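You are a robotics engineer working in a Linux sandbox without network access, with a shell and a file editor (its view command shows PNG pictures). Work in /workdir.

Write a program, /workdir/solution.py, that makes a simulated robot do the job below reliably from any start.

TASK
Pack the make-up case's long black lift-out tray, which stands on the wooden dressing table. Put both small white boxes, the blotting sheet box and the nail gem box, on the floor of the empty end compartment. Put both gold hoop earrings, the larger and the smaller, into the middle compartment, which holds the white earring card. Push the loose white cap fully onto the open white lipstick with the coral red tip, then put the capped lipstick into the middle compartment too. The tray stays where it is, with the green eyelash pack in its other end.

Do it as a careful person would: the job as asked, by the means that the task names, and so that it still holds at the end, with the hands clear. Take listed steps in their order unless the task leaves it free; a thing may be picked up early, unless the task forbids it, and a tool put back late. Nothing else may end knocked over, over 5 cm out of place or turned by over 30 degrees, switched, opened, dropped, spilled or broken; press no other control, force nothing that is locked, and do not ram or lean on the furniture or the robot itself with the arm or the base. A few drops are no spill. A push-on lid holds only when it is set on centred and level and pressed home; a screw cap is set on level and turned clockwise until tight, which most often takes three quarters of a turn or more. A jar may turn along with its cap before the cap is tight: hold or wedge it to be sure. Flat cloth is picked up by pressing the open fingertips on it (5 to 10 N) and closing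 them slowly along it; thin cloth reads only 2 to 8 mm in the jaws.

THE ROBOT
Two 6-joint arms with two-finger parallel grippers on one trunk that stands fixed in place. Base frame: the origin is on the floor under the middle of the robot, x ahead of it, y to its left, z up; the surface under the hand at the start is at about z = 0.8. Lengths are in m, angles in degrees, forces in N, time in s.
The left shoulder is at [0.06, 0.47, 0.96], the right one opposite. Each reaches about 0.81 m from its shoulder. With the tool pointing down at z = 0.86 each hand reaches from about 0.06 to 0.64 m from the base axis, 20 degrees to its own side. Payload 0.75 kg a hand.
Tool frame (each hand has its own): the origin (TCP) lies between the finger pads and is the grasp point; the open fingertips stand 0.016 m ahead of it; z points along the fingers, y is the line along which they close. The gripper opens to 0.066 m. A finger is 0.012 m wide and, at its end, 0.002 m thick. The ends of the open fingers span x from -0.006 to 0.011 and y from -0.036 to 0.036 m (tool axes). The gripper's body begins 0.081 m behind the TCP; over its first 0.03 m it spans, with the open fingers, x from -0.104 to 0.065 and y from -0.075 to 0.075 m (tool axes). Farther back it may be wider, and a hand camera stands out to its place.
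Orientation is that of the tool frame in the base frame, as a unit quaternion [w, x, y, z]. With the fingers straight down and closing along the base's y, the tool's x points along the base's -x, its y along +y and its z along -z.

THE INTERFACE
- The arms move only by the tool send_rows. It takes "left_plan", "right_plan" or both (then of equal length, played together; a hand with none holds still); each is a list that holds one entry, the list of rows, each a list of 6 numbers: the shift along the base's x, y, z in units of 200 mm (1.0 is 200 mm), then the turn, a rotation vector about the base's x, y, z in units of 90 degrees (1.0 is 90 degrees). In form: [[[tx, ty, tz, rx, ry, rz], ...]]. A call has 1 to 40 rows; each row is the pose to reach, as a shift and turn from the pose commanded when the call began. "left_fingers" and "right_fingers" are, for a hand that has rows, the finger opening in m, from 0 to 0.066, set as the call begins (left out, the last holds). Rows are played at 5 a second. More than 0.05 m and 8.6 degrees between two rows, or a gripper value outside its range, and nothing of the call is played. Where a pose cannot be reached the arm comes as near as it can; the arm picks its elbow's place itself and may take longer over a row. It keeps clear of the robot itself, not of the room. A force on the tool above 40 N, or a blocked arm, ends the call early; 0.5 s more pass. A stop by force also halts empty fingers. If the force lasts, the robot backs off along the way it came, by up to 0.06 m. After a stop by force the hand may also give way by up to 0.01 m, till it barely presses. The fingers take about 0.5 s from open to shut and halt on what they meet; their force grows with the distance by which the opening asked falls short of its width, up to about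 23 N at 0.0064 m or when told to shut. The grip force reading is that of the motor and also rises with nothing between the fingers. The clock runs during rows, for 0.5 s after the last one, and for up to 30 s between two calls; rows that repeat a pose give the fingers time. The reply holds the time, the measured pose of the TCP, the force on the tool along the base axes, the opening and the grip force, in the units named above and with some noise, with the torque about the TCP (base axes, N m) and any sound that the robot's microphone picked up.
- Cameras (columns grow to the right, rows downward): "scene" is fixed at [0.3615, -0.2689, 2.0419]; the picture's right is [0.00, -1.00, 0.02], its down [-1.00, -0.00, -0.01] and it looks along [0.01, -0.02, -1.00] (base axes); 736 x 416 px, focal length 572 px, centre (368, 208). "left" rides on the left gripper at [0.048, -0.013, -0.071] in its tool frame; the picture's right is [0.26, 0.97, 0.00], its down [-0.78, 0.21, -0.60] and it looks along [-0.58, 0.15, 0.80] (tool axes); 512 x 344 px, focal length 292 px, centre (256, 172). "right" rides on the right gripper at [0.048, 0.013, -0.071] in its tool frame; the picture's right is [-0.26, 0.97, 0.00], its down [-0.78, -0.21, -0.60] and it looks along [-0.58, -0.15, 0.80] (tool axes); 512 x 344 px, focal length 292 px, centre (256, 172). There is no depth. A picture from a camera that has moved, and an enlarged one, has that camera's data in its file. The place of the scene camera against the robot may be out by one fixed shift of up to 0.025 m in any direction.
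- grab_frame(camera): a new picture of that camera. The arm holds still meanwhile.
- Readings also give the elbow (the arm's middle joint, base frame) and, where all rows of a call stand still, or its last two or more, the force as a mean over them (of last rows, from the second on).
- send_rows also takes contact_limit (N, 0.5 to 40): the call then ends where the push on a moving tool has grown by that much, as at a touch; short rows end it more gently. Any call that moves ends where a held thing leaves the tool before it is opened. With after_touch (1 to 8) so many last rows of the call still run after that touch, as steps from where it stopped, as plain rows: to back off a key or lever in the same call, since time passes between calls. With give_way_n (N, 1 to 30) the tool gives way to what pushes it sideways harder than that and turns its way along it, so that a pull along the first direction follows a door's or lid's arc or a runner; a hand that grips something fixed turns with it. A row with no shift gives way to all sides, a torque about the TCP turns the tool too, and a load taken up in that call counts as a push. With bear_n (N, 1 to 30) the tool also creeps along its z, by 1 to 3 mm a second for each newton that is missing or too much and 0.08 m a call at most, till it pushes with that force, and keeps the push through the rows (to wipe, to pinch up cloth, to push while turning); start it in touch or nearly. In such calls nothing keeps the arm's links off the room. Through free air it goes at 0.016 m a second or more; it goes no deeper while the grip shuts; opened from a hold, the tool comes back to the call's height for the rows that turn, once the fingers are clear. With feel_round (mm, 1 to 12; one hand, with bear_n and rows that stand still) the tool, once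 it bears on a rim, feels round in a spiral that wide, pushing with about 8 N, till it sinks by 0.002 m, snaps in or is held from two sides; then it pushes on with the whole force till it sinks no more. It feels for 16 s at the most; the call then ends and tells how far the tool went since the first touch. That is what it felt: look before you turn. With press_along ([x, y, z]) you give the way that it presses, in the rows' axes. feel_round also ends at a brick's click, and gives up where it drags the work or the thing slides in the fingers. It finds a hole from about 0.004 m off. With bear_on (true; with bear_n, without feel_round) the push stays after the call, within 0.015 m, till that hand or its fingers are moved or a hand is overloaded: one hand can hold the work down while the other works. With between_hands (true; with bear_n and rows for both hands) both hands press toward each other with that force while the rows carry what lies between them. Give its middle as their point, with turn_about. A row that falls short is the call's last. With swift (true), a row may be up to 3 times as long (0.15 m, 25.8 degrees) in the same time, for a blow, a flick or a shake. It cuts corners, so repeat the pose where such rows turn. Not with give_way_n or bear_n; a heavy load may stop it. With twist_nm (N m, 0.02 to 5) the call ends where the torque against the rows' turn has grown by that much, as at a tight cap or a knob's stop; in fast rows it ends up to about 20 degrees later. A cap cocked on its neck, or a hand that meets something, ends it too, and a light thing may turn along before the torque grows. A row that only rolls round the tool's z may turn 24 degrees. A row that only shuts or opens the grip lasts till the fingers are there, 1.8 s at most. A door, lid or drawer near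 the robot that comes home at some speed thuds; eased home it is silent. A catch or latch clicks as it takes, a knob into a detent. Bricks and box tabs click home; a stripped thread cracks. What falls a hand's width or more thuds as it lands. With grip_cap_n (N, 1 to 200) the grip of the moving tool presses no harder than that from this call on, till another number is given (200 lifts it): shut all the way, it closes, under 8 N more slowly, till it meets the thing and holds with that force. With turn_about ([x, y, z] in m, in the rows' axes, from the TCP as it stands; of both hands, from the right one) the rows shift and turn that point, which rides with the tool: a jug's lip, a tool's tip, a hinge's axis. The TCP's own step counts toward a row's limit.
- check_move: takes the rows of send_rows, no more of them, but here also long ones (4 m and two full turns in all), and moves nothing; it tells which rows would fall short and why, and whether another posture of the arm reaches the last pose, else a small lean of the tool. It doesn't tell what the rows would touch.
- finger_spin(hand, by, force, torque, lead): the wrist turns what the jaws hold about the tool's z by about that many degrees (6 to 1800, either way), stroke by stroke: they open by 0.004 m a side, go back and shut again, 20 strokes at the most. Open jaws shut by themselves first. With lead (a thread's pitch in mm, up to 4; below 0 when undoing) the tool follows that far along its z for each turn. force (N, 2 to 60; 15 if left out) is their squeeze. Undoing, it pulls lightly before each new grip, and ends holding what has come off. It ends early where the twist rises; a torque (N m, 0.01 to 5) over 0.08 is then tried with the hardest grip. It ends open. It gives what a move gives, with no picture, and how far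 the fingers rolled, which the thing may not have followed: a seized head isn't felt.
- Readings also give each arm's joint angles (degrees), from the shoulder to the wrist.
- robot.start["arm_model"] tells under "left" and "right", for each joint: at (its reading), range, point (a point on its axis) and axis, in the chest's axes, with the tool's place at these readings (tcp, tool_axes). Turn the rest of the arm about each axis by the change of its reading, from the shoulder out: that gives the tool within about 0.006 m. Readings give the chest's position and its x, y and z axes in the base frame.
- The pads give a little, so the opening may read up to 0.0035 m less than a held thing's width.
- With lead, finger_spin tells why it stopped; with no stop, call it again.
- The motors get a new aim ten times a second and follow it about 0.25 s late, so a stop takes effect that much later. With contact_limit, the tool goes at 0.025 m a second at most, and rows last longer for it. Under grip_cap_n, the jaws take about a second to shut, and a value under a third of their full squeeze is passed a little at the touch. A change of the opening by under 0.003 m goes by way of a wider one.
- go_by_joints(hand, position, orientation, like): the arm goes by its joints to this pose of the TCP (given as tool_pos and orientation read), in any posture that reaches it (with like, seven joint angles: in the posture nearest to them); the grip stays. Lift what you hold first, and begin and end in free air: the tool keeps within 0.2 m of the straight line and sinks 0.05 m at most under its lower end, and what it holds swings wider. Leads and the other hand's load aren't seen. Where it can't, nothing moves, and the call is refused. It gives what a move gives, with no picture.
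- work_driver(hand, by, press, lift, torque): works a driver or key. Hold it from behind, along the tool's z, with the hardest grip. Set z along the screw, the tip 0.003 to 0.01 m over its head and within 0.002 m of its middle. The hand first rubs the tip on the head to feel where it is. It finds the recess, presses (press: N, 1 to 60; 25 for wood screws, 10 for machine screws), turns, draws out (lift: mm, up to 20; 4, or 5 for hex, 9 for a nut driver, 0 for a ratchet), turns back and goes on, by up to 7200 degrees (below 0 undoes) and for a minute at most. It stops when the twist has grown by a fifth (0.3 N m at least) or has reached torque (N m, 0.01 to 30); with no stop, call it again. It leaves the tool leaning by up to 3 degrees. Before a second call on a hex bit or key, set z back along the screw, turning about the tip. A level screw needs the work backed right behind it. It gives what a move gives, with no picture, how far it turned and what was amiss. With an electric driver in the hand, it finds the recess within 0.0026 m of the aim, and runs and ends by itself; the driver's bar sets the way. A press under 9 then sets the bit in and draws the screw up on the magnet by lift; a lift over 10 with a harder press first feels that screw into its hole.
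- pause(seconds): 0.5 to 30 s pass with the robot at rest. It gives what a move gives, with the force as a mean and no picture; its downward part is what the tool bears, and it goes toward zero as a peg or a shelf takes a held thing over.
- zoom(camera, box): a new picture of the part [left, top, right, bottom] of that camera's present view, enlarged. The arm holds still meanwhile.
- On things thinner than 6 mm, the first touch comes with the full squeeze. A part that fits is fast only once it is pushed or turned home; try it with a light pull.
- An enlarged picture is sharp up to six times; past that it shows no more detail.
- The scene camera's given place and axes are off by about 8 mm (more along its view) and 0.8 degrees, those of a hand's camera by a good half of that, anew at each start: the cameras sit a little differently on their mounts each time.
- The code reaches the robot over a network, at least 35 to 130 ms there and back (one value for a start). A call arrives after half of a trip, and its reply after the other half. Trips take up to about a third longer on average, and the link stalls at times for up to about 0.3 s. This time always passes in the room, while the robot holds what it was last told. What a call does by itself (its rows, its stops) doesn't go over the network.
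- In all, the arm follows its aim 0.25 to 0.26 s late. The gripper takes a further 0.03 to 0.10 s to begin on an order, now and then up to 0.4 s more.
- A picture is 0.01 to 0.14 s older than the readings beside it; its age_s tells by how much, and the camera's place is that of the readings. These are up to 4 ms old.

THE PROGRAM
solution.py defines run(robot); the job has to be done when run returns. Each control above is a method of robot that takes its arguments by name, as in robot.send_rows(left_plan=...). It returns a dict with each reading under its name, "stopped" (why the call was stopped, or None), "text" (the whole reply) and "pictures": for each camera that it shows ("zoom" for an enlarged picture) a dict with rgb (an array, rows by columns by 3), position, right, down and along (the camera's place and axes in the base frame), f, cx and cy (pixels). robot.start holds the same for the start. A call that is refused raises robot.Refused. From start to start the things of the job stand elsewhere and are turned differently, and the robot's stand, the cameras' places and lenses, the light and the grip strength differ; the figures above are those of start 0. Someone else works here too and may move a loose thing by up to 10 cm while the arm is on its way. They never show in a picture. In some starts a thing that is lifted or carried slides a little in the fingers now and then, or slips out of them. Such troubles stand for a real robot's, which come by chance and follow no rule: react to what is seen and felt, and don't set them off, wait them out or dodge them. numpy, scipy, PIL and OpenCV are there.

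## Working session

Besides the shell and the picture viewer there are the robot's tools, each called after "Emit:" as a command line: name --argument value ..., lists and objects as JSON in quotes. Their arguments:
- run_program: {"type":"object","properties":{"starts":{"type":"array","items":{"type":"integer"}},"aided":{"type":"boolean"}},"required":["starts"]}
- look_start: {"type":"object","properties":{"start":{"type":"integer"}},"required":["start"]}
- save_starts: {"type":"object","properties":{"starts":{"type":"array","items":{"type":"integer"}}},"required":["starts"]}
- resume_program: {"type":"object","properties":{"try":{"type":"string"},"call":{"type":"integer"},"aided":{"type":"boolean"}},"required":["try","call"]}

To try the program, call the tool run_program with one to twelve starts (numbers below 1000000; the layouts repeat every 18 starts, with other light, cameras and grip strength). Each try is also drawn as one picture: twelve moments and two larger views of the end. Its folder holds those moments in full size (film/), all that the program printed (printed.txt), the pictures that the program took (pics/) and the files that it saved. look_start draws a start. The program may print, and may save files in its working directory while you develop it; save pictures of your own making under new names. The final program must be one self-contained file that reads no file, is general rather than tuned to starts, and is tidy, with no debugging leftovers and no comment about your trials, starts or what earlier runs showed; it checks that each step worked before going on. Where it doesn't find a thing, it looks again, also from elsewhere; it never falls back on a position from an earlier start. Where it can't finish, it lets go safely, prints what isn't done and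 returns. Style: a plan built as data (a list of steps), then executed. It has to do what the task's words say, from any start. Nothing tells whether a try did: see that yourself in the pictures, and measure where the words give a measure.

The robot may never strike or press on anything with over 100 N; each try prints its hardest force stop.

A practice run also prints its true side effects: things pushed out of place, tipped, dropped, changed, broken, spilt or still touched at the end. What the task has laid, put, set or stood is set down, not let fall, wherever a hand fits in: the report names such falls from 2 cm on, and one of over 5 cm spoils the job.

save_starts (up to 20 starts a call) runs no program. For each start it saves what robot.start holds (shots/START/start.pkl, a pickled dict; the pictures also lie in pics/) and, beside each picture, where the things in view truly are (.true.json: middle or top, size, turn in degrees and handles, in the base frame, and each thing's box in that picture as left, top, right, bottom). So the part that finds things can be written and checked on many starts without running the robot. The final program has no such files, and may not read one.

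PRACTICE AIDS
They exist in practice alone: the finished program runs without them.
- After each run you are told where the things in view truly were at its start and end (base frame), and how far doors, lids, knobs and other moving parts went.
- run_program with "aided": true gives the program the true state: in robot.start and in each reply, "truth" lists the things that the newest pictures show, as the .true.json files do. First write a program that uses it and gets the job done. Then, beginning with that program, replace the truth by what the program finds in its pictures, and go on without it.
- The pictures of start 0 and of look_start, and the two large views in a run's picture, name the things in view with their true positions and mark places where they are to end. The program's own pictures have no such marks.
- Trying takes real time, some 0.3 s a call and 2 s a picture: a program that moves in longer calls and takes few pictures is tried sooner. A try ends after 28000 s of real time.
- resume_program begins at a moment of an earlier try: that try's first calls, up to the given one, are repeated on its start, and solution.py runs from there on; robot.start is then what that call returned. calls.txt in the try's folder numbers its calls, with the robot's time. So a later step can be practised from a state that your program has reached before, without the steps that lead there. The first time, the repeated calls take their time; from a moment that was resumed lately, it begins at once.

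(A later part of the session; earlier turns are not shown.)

```bash
cd /workdir/dev; cat p3_see.py
```

```text
# ----------------------------------------------------------------------------- shapes

def rectangle(size, z, count=1):
    """Points round a rectangle, `count` on each side."""
    corners = np.array([[1, 1], [-1, 1], [-1, -1], [1, -1], [1, 1]]) * np.array(size[:2]) / 2
    points = np.concatenate([np.linspace(a, b, count, endpoint=False)
                             for a, b in zip(corners, corners[1:])])
    return np.c_[points, np.full(len(points), z)]


def circle(radius, z, count=32):
    angles = np.arange(count) * 2 * np.pi / count
    return np.c_[radius * np.cos(angles), radius * np.sin(angles), np.full(count, z)]


def lathe(*profile):
    """The vertices of a round body from its radii and heights."""
    return np.concatenate([circle(radius, z) for radius, z in profile])


def across_rectangle(size, z, gap, count):
    """Pairs of points just inside and just outside a rectangle."""
    middles = rectangle(size, z, 2 * count)[1::2]
    outward = np.where(np.isclose(np.abs(middles), np.r_[size[:2], np.inf] / 2), np.sign(middles), 0)
    return np.stack([middles - gap * outward, middles + gap * outward], 1)


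# A colour holds weights for the logarithms of red, green and blue. Their sum is at least one
# higher on the thing than beside it, whatever the light and the camera's cast.
DARK = np.array([0, -0.5, -2.0])
BLACK = np.array([-2.0, -0.5, 0])
BRIGHT = np.array([0, 0, 6.0])
PALE = np.array([-4.0, 0, 6.0])
GOLD = np.array([2.0, 2.0, -4.0])
CORAL = np.array([4.0, -4.0, 0])
PINK = np.array([4.0, -8.0, 4.0])


@dataclass(eq=False)
class Shape:
    """How a thing looks. Its origin is the middle of its foot.

    In each row of the probes the first point has the colour and the others lack it. The solids
    are convex, and the later ones hide the earlier ones; those with a colour are looked for. The
    step and the yaws are those of a search. The slop is how far the outline may be from the
    solids', and the glare is the share of it that can't be made out.
    """
    colour: np.ndarray
    probes: np.ndarray
    solids: list
    step: float
    yaws: np.ndarray = field(default_factory=lambda: np.zeros(1))
    slop: float = 0.0002
    glare: float = 0.0

    @property
    def vertices(self):
        return np.concatenate([vertices for vertices, _ in self.solids])

    @property
    def size(self):
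        return np.abs(self.vertices).max(0) * [2, 2, 1]

    def held_at(self, pose):
        """How it looks at a pose in a hand, whose shadow leaves only a white thing's outline."""
        solids = [solid for solid in self.solids if solid[1] is not BRIGHT]
        return replace(self, solids=[(transform(pose, vertices), colour) for vertices, colour in solids])


def finger_body(opening, side, lengths):
    """A finger's four edges as the hand camera sees them, at these lengths from its end."""
    end = np.array([[-0.0047, 0.0016], [-0.0047, 0], [0.0053, 0], [0.0053, 0.0016]])
    growth = np.array([[-0.34, 0.42], [-0.34, 0.08], [0.2, 0.08], [0.2, 0.42]])
    return np.concatenate([np.c_[(end + d * growth + [0, opening / 2]) * [1, side], np.full(4, 0.0005 - d)]
                           for d in lengths])


def fingers_shape(opening):
    pairs = []
    for side, gap in itertools.product((1, -1), (0.0015, 0.004, 0.008)):
        for length, corner, outward in [(0.001, 1, [0, -side, 1]), (0.001, 2, [0, -side, 1])] + [
                (d, *way) for d in (0.001, 0.008, 0.02) for way in ((1, [-1, 0, 0]), (2, [0, -side, 0]))]:
            ring = finger_body(opening, side, [length])
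            pairs += [(ring[corner] + depth * (ring.mean(0) - ring[corner]),
                       ring[corner] + gap * np.array(outward)) for depth in (0.2, 1)]
    solids = [(finger_body(opening, side, [0, 0.03]), BLACK) for side in (1, -1)]
    return Shape(BLACK, np.array(pairs), solids, 0.003, glare=0.35)


HALF_TURN = np.arange(18) * 10 * DEG
TRAY_SHAPE = Shape(
    DARK, np.concatenate([across_rectangle(TRAY_INNER, TRAY_HEIGHT, gap, 5)
                          for gap in (0.003, 0.007, 0.014)]),
    [(rectangle(TRAY_INNER, TRAY_HEIGHT - TRIM_HEIGHT / 3, 12), DARK)],
    0.01, np.arange(36) * 5 * DEG, slop=0.0015)
CARD_SHAPE = Shape(
    BRIGHT / 3, np.concatenate([across_rectangle(CARD, CARD[2], gap, 4) for gap in (0.002, 0.005)]),
    [(rectangle(CARD, CARD[2], 3), BRIGHT / 3)], 0.003, HALF_TURN)
BOX_SHAPE = Shape(
    BRIGHT / 2, across_rectangle(BOX, BOX[2], 0.004, 4),
    [(np.r_[rectangle(BOX, 0), rectangle(BOX, BOX[2])], PALE), (rectangle(BOX, BOX[2]), BRIGHT)],
    0.004, HALF_TURN)
HOOP_SHAPE = Shape(
    GOLD, np.stack([circle(HOOP_RADIUS + gap, HOOP_WIRE / 2, 24) for gap in (0, -0.0045, 0.0045)], 1),
    [(circle(HOOP_RADIUS + side * HOOP_WIRE / 2, HOOP_WIRE / 2), 1.3 * side * GOLD) for side in (1, -1)],
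    0.0018, slop=0.001, glare=0.25)
CAP_SHAPE = Shape(
    BRIGHT / 2, np.stack([circle(CAP_RADIUS + gap, CAP_HEIGHT, 16) for gap in (-0.003, 0.003)], 1),
    [(lathe((CAP_RADIUS, 0), (CAP_RADIUS, CAP_HEIGHT)), PALE), (circle(CAP_RADIUS, CAP_HEIGHT), BRIGHT)],
    0.002)
BASE = lathe((BASE_RADIUS, 0), (BASE_RADIUS, BASE_HEIGHT))
LIPSTICK_SHAPE = Shape(
    CORAL, np.stack([circle(radius, 0.056, 12) for radius in (0.0025, 0.011)], 1),
    [(BASE, None), (lathe((SLEEVE_RADIUS, BASE_HEIGHT), (SLEEVE_RADIUS, SLEEVE_TOP)), GOLD),
     (lathe((BULLET_RADIUS, SLEEVE_TOP), (BULLET_RADIUS, BULLET_SHOULDER), (0.002, BULLET_TOP)), CORAL)],
    0.002, glare=0.1)
CAPPED_SHAPE = Shape(
    CAP_SHAPE.colour, CAP_SHAPE.probes + [0, 0, BASE_HEIGHT],
    [(BASE, None)] + [(vertices + [0, 0, BASE_HEIGHT], colour) for vertices, colour in CAP_SHAPE.solids],
    0.002, glare=0.15)


# ----------------------------------------------------------------------------- pictures

@dataclass
class Sighting:
    """A fitted pose, with the shares of the outline that were in view and that matched."""
    pose: np.ndarray
    covariance: np.ndarray
    in_view: float
    matched: float

    @property
    def quality(self):
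        return self.matched * min(1.0, self.in_view / 0.5)


class Picture:
    """A picture in which shapes are sought.

    `locate` gives its camera's pose as now known, and the doubt is that of the camera's height.
    """

    random = np.random.default_rng(0)

    def __init__(self, camera, data, locate, doubt=0.015):
        self.camera, self.locate, self.doubt = camera, locate, doubt
        self.rgb = cv2.GaussianBlur(data["rgb"].astype(np.float32), (0, 0), 0.6)
        self.focal, self.centre = data["f"], np.array([data["cx"], data["cy"]]) - 0.5
        self.size = np.array(self.rgb.shape[1::-1])
        self.hidden = np.zeros(self.rgb.shape[:2], np.uint8)
        self.blocks = []

    def pixels(self, points):
        """Where points in the camera's frame appear."""
        return self.centre + self.focal * points[..., :2] / np.maximum(points[..., 2:], 1e-3)

    def seen_from(self, poses):
        return inverse(self.locate()) @ poses

    def hide(self, pose, vertices):
        """Ignore what lies behind a convex body."""
        points = transform(self.seen_from(pose), vertices)
        hull = cv2.convexHull(self.pixels(points[points[:, 2] > 0.005]).round().astype(np.int32))
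        cv2.fillConvexPoly(self.hidden, hull, 1)
        cv2.polylines(self.hidden, [hull], True, 1, int(self.focal / 45))

    def sample(self, image, pixels):
        """The image's values at the pixels; not a number where nothing is seen."""
        image = image.astype(np.float32)
        image[self.hidden > 0] = np.nan
        where = np.clip(pixels, -9, 9999).astype(np.float32).reshape(len(pixels), -1, 2)
        values = cv2.remap(image, where, None, cv2.INTER_LINEAR, borderValue=(np.nan,) * 4)
        return values.reshape(pixels.shape[:-1] + image.shape[2:])

    def tint(self, colour):
        return np.log(self.rgb + 10) @ colour

    def tint_at(self, colour, points):
        return self.sample(self.tint(colour), self.pixels(transform(inverse(self.locate()), points)))

    def shows(self, points, cameras=None):
        """Whether points are in plain view, from this camera's pose or from each of others."""
        cameras = self.locate()[None] if cameras is None else cameras
        shown = self.sample(self.hidden, self.pixels(transform(inverse(cameras), points))) == 0
        for block in self.blocks:
            shown &= ~block.cuts(place_of(cameras)[:, None], points)
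        return shown

    def scores(self, shape, poses):
        """For each pose, the share of the shape's probes that see what they should."""
        tint, probes, scores = self.tint(shape.colour), shape.probes.astype(np.float32), []
        for batch in np.array_split(self.seen_from(poses).astype(np.float32), 1 + len(poses) // 4000):
            pixels = self.pixels(transform(batch, probes.reshape(-1, 3)))
            values = self.sample(tint, pixels).reshape(len(batch), *probes.shape[:2])
            contrast = np.nan_to_num(values[..., 0] - values[..., 1:].max(-1))
            scores.append(np.clip(contrast, -0.3, 1).mean(1))
        return np.concatenate(scores)

    def scan(self, shape, low, high, z=TABLE, count=4):
        """The likeliest upright poses of a shape between two corners, well apart."""
        x, y = grid(*(np.arange(a, b, shape.step) for a, b in zip(low, high)))
        middle = np.c_[x, y, np.full(len(x), z + shape.probes[..., 2].mean())]
        pixels = self.pixels(transform(inverse(self.locate()), middle))
        keep = np.all(np.abs(pixels - self.size / 2) < self.size / 2, -1)
        if not keep.any():
            return []
        places = shift(x[keep], y[keep], z)
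        scores = np.array([self.scores(shape, places @ turn(2, yaw)) for yaw in shape.yaws])
        yaws, scores, poses = shape.yaws[scores.argmax(0)], scores.max(0), []
        while len(poses) < count and scores.max() > 0.15:
            best = scores.argmax()
            poses.append(places[best] @ turn(2, yaws[best]))
            scores[norm(place_of(places) - place_of(places[best])) < 6 * shape.step] = 0
        return poses

    def home_in(self, shape, pose, spread):
        """The pose that suits the probes best; the spread's columns are its likely errors."""
        best = np.zeros((1, spread.shape[1]))
        for scale, kept in ((1.4, 20), (0.6, 10), (0.3, 5), (0.15, 2), (0.07, 1)):
            steps = scale * self.random.standard_normal((1500 // len(best), *best.shape))
            tries = np.concatenate([best, *(best + steps)])
            scores = self.scores(shape, pose @ twist(tries @ spread.T))
            best = tries[np.argsort(0.004 * norm(tries) ** 2 - scores)[:kept]]
        return best[0]

    def outline(self, shape, pose):
        """Points on the shape's outline, with their outward normals in the picture and colours."""
        parts, local = [], self.seen_from(pose)
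        for vertices, colour in shape.solids:
            vertices = vertices[transform(local, vertices)[:, 2] > 0.02]
            if colour is None or len(vertices) < 3:
                continue
            corners = self.pixels(transform(local, vertices)).astype(np.float32)
            order = cv2.convexHull(corners, returnPoints=False)[:, 0]
            corners, loop = corners[order], vertices[np.r_[order, order[0]]]
            normals = (np.roll(corners, -1, 0) - corners)[:, ::-1] * [1, -1]
            normals /= norm(normals)[:, None] + 1e-9
            for index, (points, *rest) in enumerate(parts):
                offsets = self.pixels(transform(local, points))[:, None] - corners
                clear = (offsets * normals).sum(-1).max(-1) > 1.5
                parts[index] = [column[clear] for column in (points, *rest)]
            way = np.r_[0, np.cumsum(norm(np.diff(loop, axis=0)))]
            marks = np.arange(shape.step / 4, way[-1], shape.step / 2)
            points = np.stack([np.interp(marks, way, column) for column in loop.T], -1)
            parts.append([points, normals[np.searchsorted(way, marks) - 1],
                          np.tile(colour, (len(points), 1))])
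        return [np.concatenate(column) for column in zip(*parts)] or [np.zeros((0, n)) for n in (3, 2, 3)]

    def edges(self, pixels, normals, colours, reach):
        """The best edge along each normal, whether it could be looked for, and whether it is there."""
        steps = np.arange(-int(2 * reach) - 5, int(2 * reach) + 6) / 2
        profiles = self.sample(self.rgb, pixels[:, None] + steps[:, None] * normals[:, None])
        in_view = ~np.isnan(profiles[:, np.abs(steps) <= 2]).any((1, 2))
        tints = (np.log(profiles + 10) * colours[:, None]).sum(-1)
        drops = np.nan_to_num(tints[:, 2:-8] - tints[:, 8:-2])
        best = (np.tanh(drops / 3) * (1 - 0.4 * (steps[5:-5] / reach) ** 2)).argmax(1)
        rows, near = np.arange(len(best))[:, None], best[:, None] + np.arange(1, 9)
        steepness = np.nan_to_num(norm(np.diff(profiles, axis=1))[rows, near]) ** 3 + 1e-9
        offsets = ((steps[near] + 0.25) * steepness).sum(1) / steepness.sum(1)
        return pixels + offsets[:, None] * normals, in_view, in_view & (drops[rows[:, 0], best] > 0.6)

    def fit(self, shape, pose, spread, guess=None):
        """Fit the shape's outline to the picture's edges, with the pose and spread as the prior."""
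        size, local = spread.shape[1], self.seen_from(pose)
        x = np.zeros(size) if guess is None else guess
        nudges = np.r_[np.zeros((1, size)), 1e-3 * np.eye(size)]
        step = shape.step * self.focal / norm(place_of(local))
        for reach in np.maximum(step * np.array([1.3, 0.7, 0.3]), [3, 2.5, 2]):
            now = pose @ twist(spread @ x)
            points, normals, colours = self.outline(shape, now)
            if not len(points):
                return Sighting(now, spread @ spread.T, 0.0, 0.0)
            pixels = self.pixels(transform(self.seen_from(now), points))
            edges, in_view, found = self.edges(pixels, normals, colours, reach)
            for block in self.blocks:
                in_view &= ~block.cuts(place_of(self.locate()), transform(now, points))
            for _ in range(4):
                moved = self.pixels(transform(local @ twist((x + nudges) @ spread.T), points))
                misses = ((moved - edges) * normals).sum(-1)
                slopes = (misses[1:] - misses[0]) / 1e-3
                weights = (found & in_view) / (1 + (3 * misses[0] / reach) ** 2)
                stiffness = (slopes * weights) @ slopes.T + np.eye(size)
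                x = x - np.linalg.solve(stiffness, (slopes * weights) @ misses[0] + x)
        matched = found & in_view & (np.abs(misses[0]) < max(1.0, 0.6 * reach))
        return Sighting(pose @ twist(spread @ x), spread @ inverse(stiffness) @ spread.T,
                        in_view.mean(), matched.sum() / max(1, in_view.sum()) / (1 - shape.glare))

    def track(self, shape, pose, spread):
        """Find a shape that is known to be near a pose."""
        return self.fit(shape, pose, spread, self.home_in(shape, pose, spread))

    def find(self, shape, low, high, z=TABLE):
        """Sightings of an upright shape between two corners, the best first."""
        aside, tilt = 2 * shape.step + self.doubt, 2 * self.doubt
        spread = np.diag([aside, aside, self.doubt, tilt, tilt, 0.2 * (len(shape.yaws) > 1)])
        sightings = [self.fit(shape, pose, spread) for pose in self.scan(shape, low, high, z)]
        return sorted(sightings, key=lambda sighting: -sighting.quality)

    def find_case(self):
        """The middle of the case whose silhouette best covers what is pink, and how well it does."""
        pixels = np.stack(grid(*(np.arange(2, size, 4) for size in self.size)), -1)
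        tint = self.sample(cv2.GaussianBlur(self.tint(PINK), (0, 0), 1.5), pixels)
        pink = np.nan_to_num(np.clip(2 * (tint - np.nanmedian(tint) - 0.6), -1, 1))
        camera = self.locate()
        ends = transform(camera, np.c_[(pixels - self.centre) / self.focal, np.ones(len(pixels))] * 3)

        def middle(x, y, yaw):
            return shift(x, y, TABLE + CASE[2] / 2) @ turn(2, yaw)

        def covered(values):
            return pink[Block(middle(*values), CASE - CASE_FRAME).cuts(place_of(camera), ends)]

        best = differential_evolution(lambda values: -covered(values).sum(),
                                      [(0.55, 0.9), (-0.7, 0.7), (-0.3, 0.3)],
                                      popsize=10, tol=0.002, polish=False, seed=self.random)
        return middle(*best.x), np.mean(covered(best.x))
```

```bash
cd /workdir/dev; cat p4_world.py
```

```text
# ----------------------------------------------------------------------------- things

class Thing:
    """A thing that stands upright. Once seen, its place and yaw are a part of the estimate."""

    def __init__(self, name, shape, estimate):
        self.name, self.shape, self.estimate = name, shape, estimate
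        self.foot = None
        estimate.restart(name, np.zeros(3))

    @property
    def known(self):
        return self.foot is not None

    def pose(self):
        x, y, yaw = self.estimate[self.name]
        return shift(x, y, self.foot) @ turn(2, yaw)

    def place(self):
        return place_of(self.pose())

    def block(self, berth=WIDE_BERTH):
        size = self.shape.size
        return Block(self.pose() @ shift(z=size[2] / 2), size, berth)

    def assume(self, pose, doubt):
        """Take it to stand at this pose, give or take a length."""
        self.foot = pose[2, 3]
        self.estimate.restart(self.name, self.deviations(doubt), [*pose[:2, 3], yaw_of(pose)])

    def loosen(self, doubt):
        self.estimate.loosen(self.name, self.deviations(doubt))

    def deviations(self, doubt):
        return [doubt, doubt, min(doubt / self.shape.size[0], 0.2) * (len(self.shape.yaws) > 1)]

    def observe(self, picture, least=0.55, guess=None):
        """Find it near its place and learn from that. Tells whether it is there."""
        def predict():
            return picture.seen_from(self.pose())

        names, slop, width = (picture.camera, self.name), self.shape.slop, self.shape.size[1]
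        to_eye = np.r_[place_of(inverse(predict())), 0, 0, 0] * 2 * slop / width
        noise = np.diag(np.repeat([slop, slop / width], 3) ** 2) + np.outer(to_eye, to_eye)
        spread = np.linalg.cholesky(self.estimate.doubt(predict, names, noise))
        if guess is None:
            sighting = picture.track(self.shape, self.pose(), spread)
        else:
            start = np.linalg.solve(spread, untwist(inverse(self.pose()) @ guess))
            sighting = picture.fit(self.shape, self.pose(), spread, start)
        if sighting.quality > least:
            self.estimate.update(predict, names, noise, picture.seen_from(sighting.pose),
                                 sighting.covariance)
        return sighting.quality > least

    def adopt(self, picture, sighting, foot):
        """Take it to be what was sighted, wherever it was before."""
        self.assume(shift(*sighting.pose[:2, 3], foot) @ turn(2, yaw_of(sighting.pose)), 0.06)
        self.observe(picture, 0.3, sighting.pose)


def tray_walls(tray):
    """The four walls and the two dividers."""
    (length, width), wall = TRAY_OUTER, (TRAY_OUTER[1] - TRAY_INNER[1]) / 2
    walls = [(0, (width - wall) / 2, length, wall), ((length - wall) / 2, 0, wall, width),
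             (COMPARTMENT_PITCH / 2, 0, wall, width)]
    return [Block(tray @ shift(side * x, side * y, TRAY_HEIGHT / 2), np.r_[size, TRAY_HEIGHT], TIGHT_BERTH)
            for x, y, *size in walls for side in (1, -1)]


# ----------------------------------------------------------------------------- looking

PLATFORM = Block(shift(-0.05, 0, 0.7), np.array([0.5, 1.2, 0.27]))
CLUTTER = Block(shift(0.6, 0, TABLE), np.array([0.8, 3, 0.156]), (0.004, 0.015))
TABLE_CORNERS = np.array([[0.24, -0.95], [0.74, 0.95]])
SCENE_ERRORS = np.r_[0.015, 0.015, 0.02, np.full(3, 0.8 * DEG)]
LEANS = np.array([-24, -12, 0, 12, 24]) * DEG


def views(place, distances, leans=LEANS):
    """Poses of a hand whose camera sees a place between the fingers and beyond them."""
    distances = np.asarray(distances)
    return products(shift(*place), YAWS, turn(0, leans[::2]), DOWN @ turn(1, leans),
                    shift(0.4 * distances - 0.008, 0, -distances))


class Workplace:
    """What is known of the table, and the looking that keeps it up to date."""

    def __init__(self, robot):
        self.robot, self.estimate = robot, Filter()
        self.estimate.restart("scene", SCENE_ERRORS)
        self.arms = [Arm(robot, side, self.estimate) for side in ("left", "right")]
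        self.tray = Thing("tray", TRAY_SHAPE, self.estimate)
        self.card = Thing("earring card", CARD_SHAPE, self.estimate)
        self.things = {name: Thing(name, shape, self.estimate) for name, shape in [
            ("first box", BOX_SHAPE), ("second box", BOX_SHAPE), ("first hoop", HOOP_SHAPE),
            ("second hoop", HOOP_SHAPE), ("cap", CAP_SHAPE), ("lipstick", LIPSTICK_SHAPE)]}
        self.overview, self.tiles, self.case = None, [], None
        self.parked, self.surveyed = set(), False

    @property
    def ready_arms(self):
        return [arm for arm in self.arms if arm.calibrated]

    def furniture(self):
        return [PLATFORM] + ([Block(self.case, CASE, (0.01, 0.035))] if self.case is not None else [])

    def obstacles(self, *but):
        """All that a hand has to keep clear of near the table, but for these things."""
        things = [thing for thing in self.things.values()
                  if thing.known and thing not in but and thing.shape.size[2] > 0.01]
        return (self.furniture() + tray_walls(self.tray.pose())
                + [thing.block(TIGHT_BERTH if thing.shape is BOX_SHAPE else WIDE_BERTH) for thing in things])

    def travel(self, arm, pose):
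        """Move an arm above the things on the table, with the other one out of the way."""
        for other in self.arms:
            if other is not arm:
                self.park(other)
        self.parked.discard(arm)
        self.surveyed = False
        arm.travel(pose, self.furniture() + [CLUTTER])

    def park(self, arm):
        if arm not in self.parked:
            if self.case is None and arm.pose()[0, 3] > 0.25:
                arm.slide(shift(0.25 - arm.pose()[0, 3]) @ arm.pose(), 1.0)
            side = np.sign(arm.chain.shoulder[1])
            arm.travel(shift(0.085, side * 0.2, 1.03) @ turn(2, -side * 60 * DEG) @ DOWN,
                       self.furniture() + [CLUTTER])
            self.parked.add(arm)

    def scene_picture(self, box=None):
        data = shot(self.robot, "scene", box)
        return Picture("scene", data, lambda: camera_pose(data) @ twist(self.estimate["scene"]))

    def hand_picture(self, arm, data, q=None):
        """A hand's picture in which the fingers and what is hidden are ignored."""
        q = arm.q if q is None else q
        picture = Picture(arm.side, data, lambda: arm.pose(q) @ arm.mount(),
                          0.002 if arm.calibrated else 0.015)
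        for side in (1, -1):
            picture.hide(arm.pose(q), finger_body(arm.opening, side, [0, 0.06]))
        picture.blocks = self.furniture()[1:]
        if self.tray.known:
            picture.blocks += tray_walls(self.tray.pose() @ shift(z=-TRIM_HEIGHT / 2))
        return picture

    def look(self, arm, closely_at=None):
        """A picture past what a hand holds; enlarged round a place, if one is given."""
        box = None
        if closely_at is not None:
            view = self.hand_picture(arm, arm.first_picture)
            middle = view.pixels(transform(inverse(view.locate()), np.array([closely_at])))[0]
            corner = np.clip(middle - view.size / 4, 0, view.size / 2)
            box = np.r_[corner, corner + view.size / 2]
        picture = self.hand_picture(arm, shot(self.robot, arm.side, box))
        if arm.held:
            picture.hide(arm.pose() @ arm.hold, arm.held.shape.vertices)
        return picture

    def view_costs(self, arm, poses, points, shun=()):
        """How poorly each pose suits for seeing the points afresh."""
        costs = strain(arm.chain, poses, OPEN, self.furniture() + [CLUTTER])
        usable = np.isfinite(costs)
        if usable.any():
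            q, view = arm.chain.joints(poses[usable]), self.hand_picture(arm, arm.first_picture)
            hidden = 1 - view.shows(points, poses[usable] @ arm.mount()).mean(1)
            novelty = np.min([norm((q - other) * [1.5, 1.5, 1.5, 1, 1, 0.4]) for other in shun]
                             or [0], 0)
            costs[usable] = 0.4 * costs[usable] + 6 * hidden + 0.2 * np.abs(q - arm.q).max(1) - novelty
        return costs

    def go_and_see(self, arms, poses, points, shun=()):
        """Bring the best of these hands to its best pose for seeing the points. Gives its arm."""
        costs = np.array([self.view_costs(arm, poses, points, shun) for arm in arms])
        which, best = np.unravel_index(costs.argmin(), costs.shape)
        if np.isinf(costs[which, best]):
            raise Trouble("no hand can get there to look")
        self.travel(arms[which], poses[best])
        return arms[which]

    def top_views(self, compartment, distances):
        """Poses of a hand above a compartment, and the points round its floor."""
        middle = self.tray.pose() @ shift(compartment)
        aside = shift(*grid([-0.03, 0, 0.03], [-0.03, 0, 0.03]))
        return (products(middle, aside, views(np.zeros(3), distances)),
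                transform(middle, rectangle(COMPARTMENT * 0.95, FLOOR_LEVEL, 2)))

    def survey(self):
        """Take the scene camera's pictures with the arms out of the way."""
        if not self.surveyed:
            for arm in self.arms:
                self.park(arm)
            self.overview = self.scene_picture()
            size = self.overview.size
            self.tiles = [self.scene_picture(np.r_[corner, corner + size * 9 / 16])
                          for corner in np.stack(grid([0, 7 / 16], [0, 7 / 16]), -1) * size]
            self.surveyed = True
            self.place_case()

    def place_case(self):
        self.case, covered = self.overview.find_case()
        if covered < 0.2:
            self.surveyed = False
            raise Trouble("the make-up case, which the arms must avoid, can't be made out")
        for picture in [self.overview] + self.tiles:
            picture.blocks = self.furniture()[1:]

    def find_tray(self):
        """Find the tray, and which way round it stands."""
        self.survey()
        picture, shun = self.overview, []
        for y in (0, -0.3, 0.3, -0.5, 0.5, None):
            sightings = picture.find(TRAY_SHAPE, *TABLE_CORNERS)
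            if sightings and sightings[0].quality > 0.55:
                break
            if y is None:
                raise Trouble("the tray can't be found")
            place = np.array([0.36, y, TABLE])
            picture = self.look(self.go_and_see(self.arms, views(place, [0.25]), place[None]))
        sighting = sightings[0]
        ends = sighting.pose @ turn(2, [0, np.pi])
        floor = np.stack(grid(COMPARTMENT_PITCH + np.linspace(-0.035, 0.035, 8),
                              np.linspace(-0.055, 0.055, 12), [0.02]), -1)
        tints = picture.sample(picture.tint(PINK), picture.pixels(transform(picture.seen_from(ends), floor)))
        sighting.pose = ends[np.argmin(np.nan_to_num(np.nanmean(tints, 1), nan=np.nanmedian(tints) - 0.3))]
        self.tray.adopt(picture, sighting, TABLE)

    def calibrate(self, arm):
        """Learn an arm's errors from the earring card and from its own fingers.

        Where the pictures don't agree, all that they taught is forgotten and it begins anew.
        """
        estimate, shun = self.estimate, []
        for _ in range(3):
            before = estimate.state.copy(), estimate.covariance.copy(), self.card.foot
            shots = self.study_card(arm, shun)
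            arm.calibrated = bool(shots) and self.study_fingers(arm, [data for data, _ in shots])
            if arm.calibrated:
                for data, q in shots:
                    self.tray.observe(self.hand_picture(arm, data, q), 0.65)
                self.place_case()
                return
            estimate.state, estimate.covariance, self.card.foot = before
        raise Trouble(f"the {arm.side} arm can't be calibrated")

    def study_card(self, arm, shun):
        """See the card from all sides. Gives the pictures with their postures, if they agree."""
        shots, seen = [], 0
        while seen < 8:
            if len(shots) - seen > 3:
                return []
            poses, points = self.top_views(MIDDLE, [0.2])
            if seen:
                poses = views(self.card.place(), [0.12, 0.17])
                points = transform(self.card.pose(), rectangle(CARD * 1.2, 0.002, 2))
            self.go_and_see([arm], poses, points, shun)
            shun.append(arm.q)
            shots.append((shot(self.robot, arm.side), arm.q))
            picture = self.hand_picture(arm, *shots[-1])
            seen += (self.card.observe(picture, 0.75) if self.card.known
                     else self.spot(self.card, picture, self.tray.place(), 0.08, 0.9))
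        return shots

    def study_fingers(self, arm, shots):
        """Fit the fingers to the brightest of many pictures, in which only they stay dark."""
        def predict():
            return inverse(arm.mount())

        brightest = np.max([data["rgb"] for data in shots + [arm.first_picture]], 0)
        picture = Picture(arm.side, dict(shots[0], rgb=brightest), arm.mount)
        noise = np.diag(np.repeat([0.0001, 0.1 * DEG], 3) ** 2)
        spread = np.linalg.cholesky(self.estimate.doubt(predict, [arm.side], noise))
        best = max((picture.track(fingers_shape(arm.opening), np.eye(4), widening * spread)
                    for widening in (1, 1.5, 2, 3)), key=lambda sighting: sighting.quality)
        if best.quality > 0.8:
            self.estimate.update(predict, [arm.side], noise, picture.seen_from(best.pose),
                                 best.covariance)
        return best.quality > 0.8

    def ground(self, place):
        """The height of the table or of the tray's floor at a place."""
        inside = self.tray.block().distance(np.r_[place[:2], FLOOR]) < 0
        return FLOOR if inside else TABLE

    def sightings(self, thing, pictures, low, high, foot=TABLE):
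        """Pictures and their sightings of what looks like the thing and isn't another, best first."""
        taken = [other.place() for other in self.things.values()
                 if other.known and other is not thing and other.shape is thing.shape]
        found = [(picture, sighting) for picture in pictures
                 for sighting in picture.find(thing.shape, low, high, foot)
                 if all(norm(place_of(sighting.pose) - place) > 0.012 for place in taken)]
        return sorted(found, key=lambda pair: -pair[1].quality)

    def spot(self, thing, picture, place, reach, least=0.6):
        """Seek a thing afresh in one picture, the nearer to a place the better."""
        found = self.sightings(thing, [picture], place[:2] - reach, place[:2] + reach, self.ground(place))
        found = [sighting for _, sighting in found if sighting.quality > least]
        if found:
            best = max(found, key=lambda one: one.quality - 3 * norm(place_of(one.pose) - place))
            thing.adopt(picture, best, self.ground(place_of(best.pose)))
        return bool(found)

    def leads(self, thing):
        """Places where a thing may be, the likeliest first."""
        if thing.known:
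            yield from [thing.place()] * 2
        if thing.known or not self.tiles:
            self.survey()
        tried = []
        for _, sighting in self.sightings(thing, self.tiles, *TABLE_CORNERS):
            place = np.r_[sighting.pose[:2, 3], TABLE]
            if sighting.quality > 0.35 and len(tried) < 4 and all(norm(place - p) > 0.04 for p in tried):
                tried.append(place)
                yield place
        cells = np.stack(grid(*(np.arange(*ends, 0.03) for ends in TABLE_CORNERS.T), [TABLE]), -1)
        away = norm(cells - (thing.place() if thing.known else self.tray.place()))
        cells = cells[np.argsort(away - 0.5 * ~self.overview.shows(cells)[0])]
        reach = np.min([norm(cells - arm.chain.shoulder) for arm in self.ready_arms], 0)
        cells = cells[(reach < 0.7) & (self.furniture()[1].distance(cells) > 0.03)
                      & (self.tray.block().distance(cells) > 0.02)]
        for _ in range(16):
            if len(cells):
                yield cells[0]
                cells = cells[norm(cells - cells[0]) > 0.11]

    def search(self, thing):
        """Look with the hands' cameras till the thing is found."""
        shun, arms = [], [arm for arm in self.arms if arm.held] or self.ready_arms
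        for place in self.leads(thing):
            try:
                arm = self.go_and_see(arms, views(place, [0.12, 0.16]), place + circle(0.04, 0.01, 8), shun)
            except Trouble:
                continue
            shun.append(arm.q)
            if self.spot(thing, self.look(arm), place, 0.14):
                return
        raise Trouble(f"the {thing.name} can't be found")
```

```bash
cd /workdir/dev; cat p5_job.py
```

```text
# ----------------------------------------------------------------------------- handling

@dataclass
class Grasp:
    """How a thing is taken: the hand's poses on it, and the turns that leave it the same.

    The openings are those to come down over it, to hold it and to let it go. The hand looks
    a last time from its hover above the grip, and aims deeper than the grip to touch the table.
    """
    grips: np.ndarray
    spins: np.ndarray
    opening: float
    width: float
    release: float
    hover: float
    deeper: float = 0.0

    @property
    def ajar(self):
        return (self.width + self.release) / 2


TILTS = np.arange(-35, 36, 5) * DEG
FROM_ABOVE = DOWN @ turn(1, TILTS)
ON_THE_TIPS = shift(z=0.005 * np.abs(np.sin(TILTS))) @ FROM_ABOVE
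GRASPS = {
    BOX_SHAPE: Grasp(shift(z=0.009) @ FROM_ABOVE, turn(2, [0, np.pi]), OPEN, BOX[1], 0.054, 0.04),
    HOOP_SHAPE: Grasp(products(shift(y=[HOOP_RADIUS, -HOOP_RADIUS]), ON_THE_TIPS), YAWS,
                      0.022, 0.0, 0.014, 0.03, deeper=0.003),
    CAP_SHAPE: Grasp(shift(z=0.024) @ FROM_ABOVE, YAWS, 0.045, 2 * CAP_RADIUS, 0.045, 0.04),
    CAPPED_SHAPE: Grasp(shift(z=0.036) @ FROM_ABOVE, YAWS, 0.045, 2 * CAP_RADIUS, 0.04, 0.055),
}
LIFT = 0.095
SLIDES = np.diag([0.003, 0.0004, 0.003, 1 * DEG, 5 * DEG, 1 * DEG])


class Hands(Workplace):
    """Picking things up and setting them down. Goals are poses relative to a thing, their site."""

    def __init__(self, robot):
        super().__init__(robot)
        self.origin = None

    def holder(self, thing):
        return next((arm for arm in self.arms if arm.held is thing), None)

    def expect(self, thing, arm, least=0.5):
        """Make sure that a thing is where it was, and learn its place better."""
        middle = thing.place() + [0, 0, thing.shape.size[2] / 2]
        if not thing.observe(self.look(arm, middle if thing.shape.size[0] < 0.03 else None), least):
            raise Trouble(f"the {thing.name} isn't seen where it was")

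    def choose(self, thing, site, goals, penalties=0.0):
        """The best arm, spin and grip for bringing a thing to one of the goals, or None."""
        grasp, blocks = GRASPS[thing.shape], self.obstacles(thing, site)
        costs = []
        for arm in self.ready_arms:
            taking, leaving = (
                strain(arm.chain, products(poses, grasp.grips), opening, blocks, LIFT).reshape(len(poses), -1)
                for poses, opening in ((thing.pose() @ grasp.spins, grasp.opening),
                                       (site.pose() @ goals, grasp.ajar)))
            costs.append(taking + (leaving.T + penalties).min(1))
        if np.isinf(np.min(costs)):
            return None
        which, spin, grip = np.unravel_index(np.argmin(costs), np.shape(costs))
        return self.ready_arms[which], grasp.spins[spin], grasp.grips[grip]

    def pick_up(self, thing, choice):
        """Take a thing as chosen and lift it above the others. Gives the arm."""
        if choice is None:
            raise Trouble(f"no hand can take the {thing.name} to its place")
        (arm, spin, grip), grasp = choice, GRASPS[thing.shape]

        def at(height):
            return shift(z=height) @ thing.pose() @ spin @ grip

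        self.travel(arm, at(LIFT))
        thing.observe(self.look(arm))
        arm.slide(at(grasp.hover))
        self.expect(thing, arm)
        arm.set_fingers(grasp.opening)
        if arm.lower(at(-grasp.deeper)) > 0.005 + grasp.deeper:
            raise Trouble(f"the fingers met something on the way down to the {thing.name}")
        arm.set_fingers(0)
        self.origin = arm.pose()
        miss = untwist(inverse(arm.pose()) @ at(0)) * [1, 0, 1, 0, 1, 0]
        arm.held, arm.hold = thing, twist(miss) @ inverse(grip)
        if abs(arm.opening - grasp.width) > 0.005:
            self.let_go(arm)
            raise Trouble(f"the fingers missed the {thing.name}")
        self.rise(arm, LIFT)
        self.check_hold(arm)
        return arm

    def rise(self, arm, height):
        if reason := arm.slide(shift(z=height) @ arm.pose()):
            raise Trouble(reason)

    def holds(self, arm):
        """Whether a hand still has its thing. One too thin to be felt is looked for."""
        width = GRASPS[arm.held.shape].width
        if arm.opening > max(width - 0.006, 0.0015):
            return True
        return width < 0.006 and self.see_held(arm).quality > 0.6

    def see_held(self, arm):
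        """The likeliest pose of the hand, were its thing still where it was in the fingers."""
        picture = self.hand_picture(arm, shot(self.robot, arm.side))
        shape = arm.held.shape.held_at(arm.hold)
        best = picture.fit(shape, arm.pose(), SLIDES)
        if best.quality < 0.8:
            for guess in 1.5 * picture.random.standard_normal((40, 6)):
                sighting = picture.fit(shape, arm.pose(), SLIDES, guess)
                if sighting.quality > max(best.quality, 0.8):
                    best = sighting
        return best

    def check_hold(self, arm):
        """Make sure that the hand still has its thing."""
        if not self.holds(arm):
            raise Trouble(f"the {arm.held.name} isn't in the hand")

    def note_slide(self, arm):
        """Learn how a thing has slid in the fingers."""
        self.check_hold(arm)
        sighting = self.see_held(arm)
        if sighting.quality < 0.7:
            raise Trouble(f"the {arm.held.name} isn't in the hand as it was")
        arm.hold = inverse(arm.pose()) @ sighting.pose @ arm.hold

    def best_goal(self, arm, site, goals, penalties=0.0):
        """The goal that suits the hand best, as it holds its thing now."""
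        costs = penalties + strain(arm.chain, site.pose() @ goals @ inverse(arm.hold),
                                   GRASPS[arm.held.shape].ajar, self.obstacles(arm.held, site), LIFT)
        if np.isinf(costs.min()):
            raise Trouble(f"the hand can't bring the {arm.held.name} to its place")
        return goals[np.argmin(costs + 0.02 * np.abs(arm.chain.joints(
            site.pose() @ goals @ inverse(arm.hold)) - arm.q).max(1))]

    def put_in_tray(self, thing, goals, penalties=0.0):
        """Bring a thing to the best of these goals in the tray."""
        arm = self.holder(thing) or self.pick_up(thing, self.choose(thing, self.tray, goals, penalties))
        goal = self.best_goal(arm, self.tray, goals, penalties)

        def at(height):
            return shift(z=height) @ self.tray.pose() @ goal @ inverse(arm.hold)

        self.travel(arm, at(LIFT))
        self.check_hold(arm)
        arm.slide(at(TRAY_HEIGHT + 0.008))
        arm.settle(at(TRAY_HEIGHT + 0.008), 0.0015)
        if arm.lower(at(-0.001)) > 0.016:
            raise Trouble(f"the {thing.name} met something on the way into the tray")
        self.let_go(arm)
        self.tray.loosen(0.0005)

    def let_go(self, arm):
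        """Open the fingers, note where their thing was left, and draw the hand up."""
        thing = arm.held
        arm.set_fingers(GRASPS[thing.shape].release)
        self.note_loss(arm)
        self.rise(arm, LIFT)
        arm.set_fingers(OPEN)

    def note_loss(self, arm):
        pose = arm.pose() @ arm.hold
        place = place_of(pose)
        arm.held.assume(shift(*place[:2], self.ground(place)) @ turn(2, yaw_of(pose)), 0.004)
        arm.held = None

    def recover(self):
        """Put back what a hand holds, and bring both hands up and open."""
        for arm in self.arms:
            if arm.held and not self.holds(arm):
                self.note_loss(arm)
            height = TABLE + LIFT - (arm.pose() @ arm.hold if arm.held else arm.pose())[2, 3]
            if height > 0.01:
                self.rise(arm, height)
            if arm.held:
                self.travel(arm, shift(z=LIFT) @ self.origin)
                arm.slide(shift(z=0.07) @ self.origin)
                arm.lower(self.origin)
                self.let_go(arm)
            elif arm.opening < OPEN - 0.004:
                arm.set_fingers(OPEN)


# ----------------------------------------------------------------------------- the job

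BOTH_WAYS = turn(2, [0, np.pi])
PRESSES = (12, 20, 28)    # N


class Job(Hands):
    """The steps of the job, and what has to be seen after each."""

    def get_ready(self):
        """Find the tray, calibrate the arms that reach into it, and note where the things stand."""
        self.find_tray()
        hands = products(self.tray.pose() @ shift([END, MIDDLE], 0, 0.02), YAWS, FROM_ABOVE)
        costs = {arm: strain(arm.chain, hands, 0.0, self.furniture(), LIFT).min() for arm in self.arms}
        for arm in sorted(self.arms, key=costs.get):
            if costs[arm] < 4:
                with suppress(Trouble):
                    self.calibrate(arm)
        if not self.ready_arms:
            raise Trouble("no arm could be calibrated")
        for thing in self.things.values():
            with suppress(Trouble):
                self.search(thing)

    def in_tray(self, thing):
        """A thing's pose relative to the tray."""
        return inverse(self.tray.pose()) @ thing.pose()

    def lies_in(self, thing, compartment):
        corners = transform(self.in_tray(thing), thing.shape.vertices)[:, :2] - [compartment, 0]
        return bool(np.all(np.abs(corners) < COMPARTMENT / 2 + 0.006))

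    def askew(self, box):
        """The angle between a box's long side and the tray's."""
        return np.arcsin(abs(self.in_tray(box)[1, 0]))

    def measure(self, compartment):
        """Learn the tray's place afresh from straight above a compartment."""
        self.tray.loosen(0.003)
        shun = []
        for _ in range(4):
            arm = self.go_and_see(self.ready_arms, *self.top_views(compartment, [0.17]), shun)
            shun.append(arm.q)
            if self.tray.observe(self.look(arm), 0.45):
                return
        raise Trouble("the tray isn't seen where it was")

    def put_box(self, box, across):
        """Put a box lengthwise into the end compartment, by way of the middle one if need be."""
        goals = shift(END, across, FLOOR_LEVEL) @ BOTH_WAYS
        if self.choose(box, self.tray, goals) is None and not self.lies_in(box, MIDDLE):
            goals = products(shift(*grid([-0.006, 0.006], [-0.01, 0.01], [FLOOR_LEVEL])), BOTH_WAYS)
        self.put_in_tray(box, goals)

    def put_first_box(self, box):
        self.measure(END)
        far_side = np.sign(self.tray.pose()[0, 1])
        self.put_box(box, far_side * 0.012)

    def first_box_is_in(self, box):
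        return self.lies_in(box, END) and self.askew(box) < 25 * DEG

    def push_box_aside(self, box):
        """Push a box against the nearer side of the tray with the shut fingers."""
        self.measure(END)
        along, across = place_of(self.in_tray(box))[:2]
        side, height = np.sign(across), 0.008
        reach = BOX[1] / 2 + FINGER_END + FINGER_TAPER * (BOX[2] - height)
        start = across - side * (reach + 0.007 + 0.02 * self.askew(box))
        end = side * (COMPARTMENT[1] / 2 - BOX[1] / 2 - reach)
        hands = products(shift(along, start, FLOOR_LEVEL + height), BOTH_WAYS, FROM_ABOVE)
        costs = np.array([strain(arm.chain, self.tray.pose() @ hands, 0.0, self.obstacles(box), LIFT)
                          for arm in self.ready_arms])
        if np.isinf(costs.min()):
            raise Trouble(f"the fingers don't fit behind the {box.name}")
        which, best = np.unravel_index(costs.argmin(), costs.shape)
        arm = self.ready_arms[which]

        def at(way, height=0.0):
            return self.tray.pose() @ shift(0, way, height) @ hands[best]

        self.travel(arm, at(0, LIFT))
        arm.set_fingers(0)
        arm.slide(at(0, TRAY_HEIGHT))
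        if arm.lower(at(0)) > 0.006:
            raise Trouble(f"the fingers met something behind the {box.name}")
        arm.slide(at(end - start), 0.1)
        arm.slide(at(end - start - side * 0.006), 0.3)
        box.assume(self.tray.pose() @ shift(along, end + side * reach, FLOOR_LEVEL), 0.004)
        self.tray.loosen(0.001)
        self.rise(arm, LIFT)
        arm.set_fingers(OPEN)

    def box_is_aside(self, box):
        gap = (COMPARTMENT[1] - BOX[1]) / 2 - abs(self.in_tray(box)[1, 3])
        return self.lies_in(box, END) and gap < 0.003 and self.askew(box) < 6 * DEG

    def put_second_box(self, box):
        """Put it where one finger is as far from the first box as the other is from the rim."""
        across = self.in_tray(self.things["first box"])[1, 3]
        inner = abs(across) - BOX[1] / 2 - FINGER_TAPER * BOX[2]
        outer = -COMPARTMENT[1] / 2 + FINGER_TAPER * (TRAY_HEIGHT - FLOOR_LEVEL)
        self.put_box(box, np.sign(across) * (inner + outer) / 2)

    def second_box_is_in(self, box):
        return self.lies_in(box, END)

    def card_side(self):
        return np.sign(self.in_tray(self.card)[1, 3])

    def hoops_in_tray(self):
        return [place_of(self.in_tray(thing))[:2] for thing in self.things.values()
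                if thing.shape is HOOP_SHAPE and self.lies_in(thing, MIDDLE)]

    def put_hoop(self, hoop):
        """Lay it on the card's side of the middle compartment, not quite on the other hoop."""
        places = shift(*grid([-0.012, 0.012], [-0.024, 0, 0.024], [FLOOR_LEVEL + 0.005]))
        goals = products(places, YAWS)
        penalties = 1 - self.card_side() * goals[:, 1, 3] / 0.024
        for other in self.hoops_in_tray():
            penalties += 5 * (norm(goals[:, :2, 3] - other) < 0.018)
        self.put_in_tray(hoop, goals, penalties)

    def is_in_the_middle(self, thing):
        return not self.holder(thing) and self.lies_in(thing, MIDDLE)

    def put_cap_on(self, lipstick):
        """Lower the cap over the lipstick, press it home and see that the lipstick comes up with it."""
        cap, seats = self.things["cap"], shift(z=BASE_HEIGHT) @ YAWS
        self.search(cap)
        arm = self.pick_up(cap, self.choose(cap, lipstick, seats))

        def at(height):
            return shift(z=height - BASE_HEIGHT) @ lipstick.pose() @ seat @ inverse(arm.hold)

        def lipstick_stands_there():
            self.travel(arm, at(LIFT) @ shift(y=0.022))
            return lipstick.observe(self.look(arm, lipstick.place() + [0, 0, 0.04]), 0.5)

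        for looks_left in (2, 1, 0):
            seat = self.best_goal(arm, lipstick, seats)
            if lipstick_stands_there():
                break
            if not looks_left:
                raise Trouble("the lipstick isn't seen past the cap")
            self.search(lipstick)
        self.note_slide(arm)
        arm.slide(at(LIFT), 0.3)
        arm.lower(at(BULLET_TOP + 0.008))
        self.note_slide(arm)
        arm.settle(at(BULLET_TOP + 0.008), 0.0007)
        arm.sounds = ""
        if arm.lower(at(BASE_HEIGHT - 0.001)) > 0.008:
            raise Trouble("the cap doesn't go down over the lipstick")
        for force in PRESSES:
            arm.press(force)
            if "snap" in arm.sounds:
                break
        else:
            raise Trouble("the cap doesn't snap on")
        self.rise(arm, LIFT - BASE_HEIGHT)
        if lipstick_stands_there():
            raise Trouble("the cap doesn't hold on the lipstick")
        self.origin = at(BASE_HEIGHT)
        cap.foot, lipstick.shape = None, CAPPED_SHAPE
        arm.held, arm.hold = lipstick, arm.hold @ shift(z=-BASE_HEIGHT)

    def is_capped(self, lipstick):
        return lipstick.shape is CAPPED_SHAPE

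    def put_lipstick(self, lipstick):
        """Stand it on the bare floor of the middle compartment, clear of the card and the hoops."""
        places = shift(*grid([-0.024, 0, 0.024], [-0.038, -0.028, 0.028, 0.038], [FLOOR_LEVEL]))
        goals = products(places, YAWS)
        gaps = [self.card.block().distance(place_of(self.tray.pose() @ goals))]
        gaps += [np.abs(norm(goals[:, :2, 3] - hoop) - HOOP_RADIUS) for hoop in self.hoops_in_tray()]
        self.put_in_tray(lipstick, goals, (np.maximum(0.026 - np.min(gaps, 0), 0) / 0.005) ** 2)


@dataclass
class Step:
    """A step is done when its thing is found by eye and passes the check."""
    text: str
    thing: str
    action: callable
    check: callable


PLAN = [
    Step("put the first box into the end compartment", "first box",
         Job.put_first_box, Job.first_box_is_in),
    Step("push the first box aside", "first box", Job.push_box_aside, Job.box_is_aside),
    Step("put the second box into the end compartment", "second box",
         Job.put_second_box, Job.second_box_is_in),
    Step("put the first hoop into the middle compartment", "first hoop",
         Job.put_hoop, Job.is_in_the_middle),
    Step("put the second hoop into the middle compartment", "second hoop",
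         Job.put_hoop, Job.is_in_the_middle),
    Step("push the cap onto the lipstick", "lipstick", Job.put_cap_on, Job.is_capped),
    Step("put the capped lipstick into the middle compartment", "lipstick",
         Job.put_lipstick, Job.is_in_the_middle),
]
TRIES = 4


def carry_out(job, step):
    """Look and act in turn till a step is seen to be done. Tells whether it is."""
    thing = job.things[step.thing]
    for tries_left in range(TRIES, -1, -1):
        try:
            if not job.holder(thing):
                job.search(thing)
            if step.check(job, thing):
                return True
            if tries_left:
                step.action(job, thing)
        except Trouble as trouble:
            print(f"While trying to {step.text}: {trouble}.")
            job.recover()
    return False


def run(robot):
    job, steps = Job(robot), list(PLAN)
    try:
        job.get_ready()
        while steps and carry_out(job, steps[0]):
            steps.pop(0)
        job.recover()
        for arm in job.arms:
            job.park(arm)
    except Trouble as trouble:
        print(f"Stopped: {trouble}.")
    print("Not done: " + "; ".join(step.text for step in steps) if steps else "The tray is packed.")
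```

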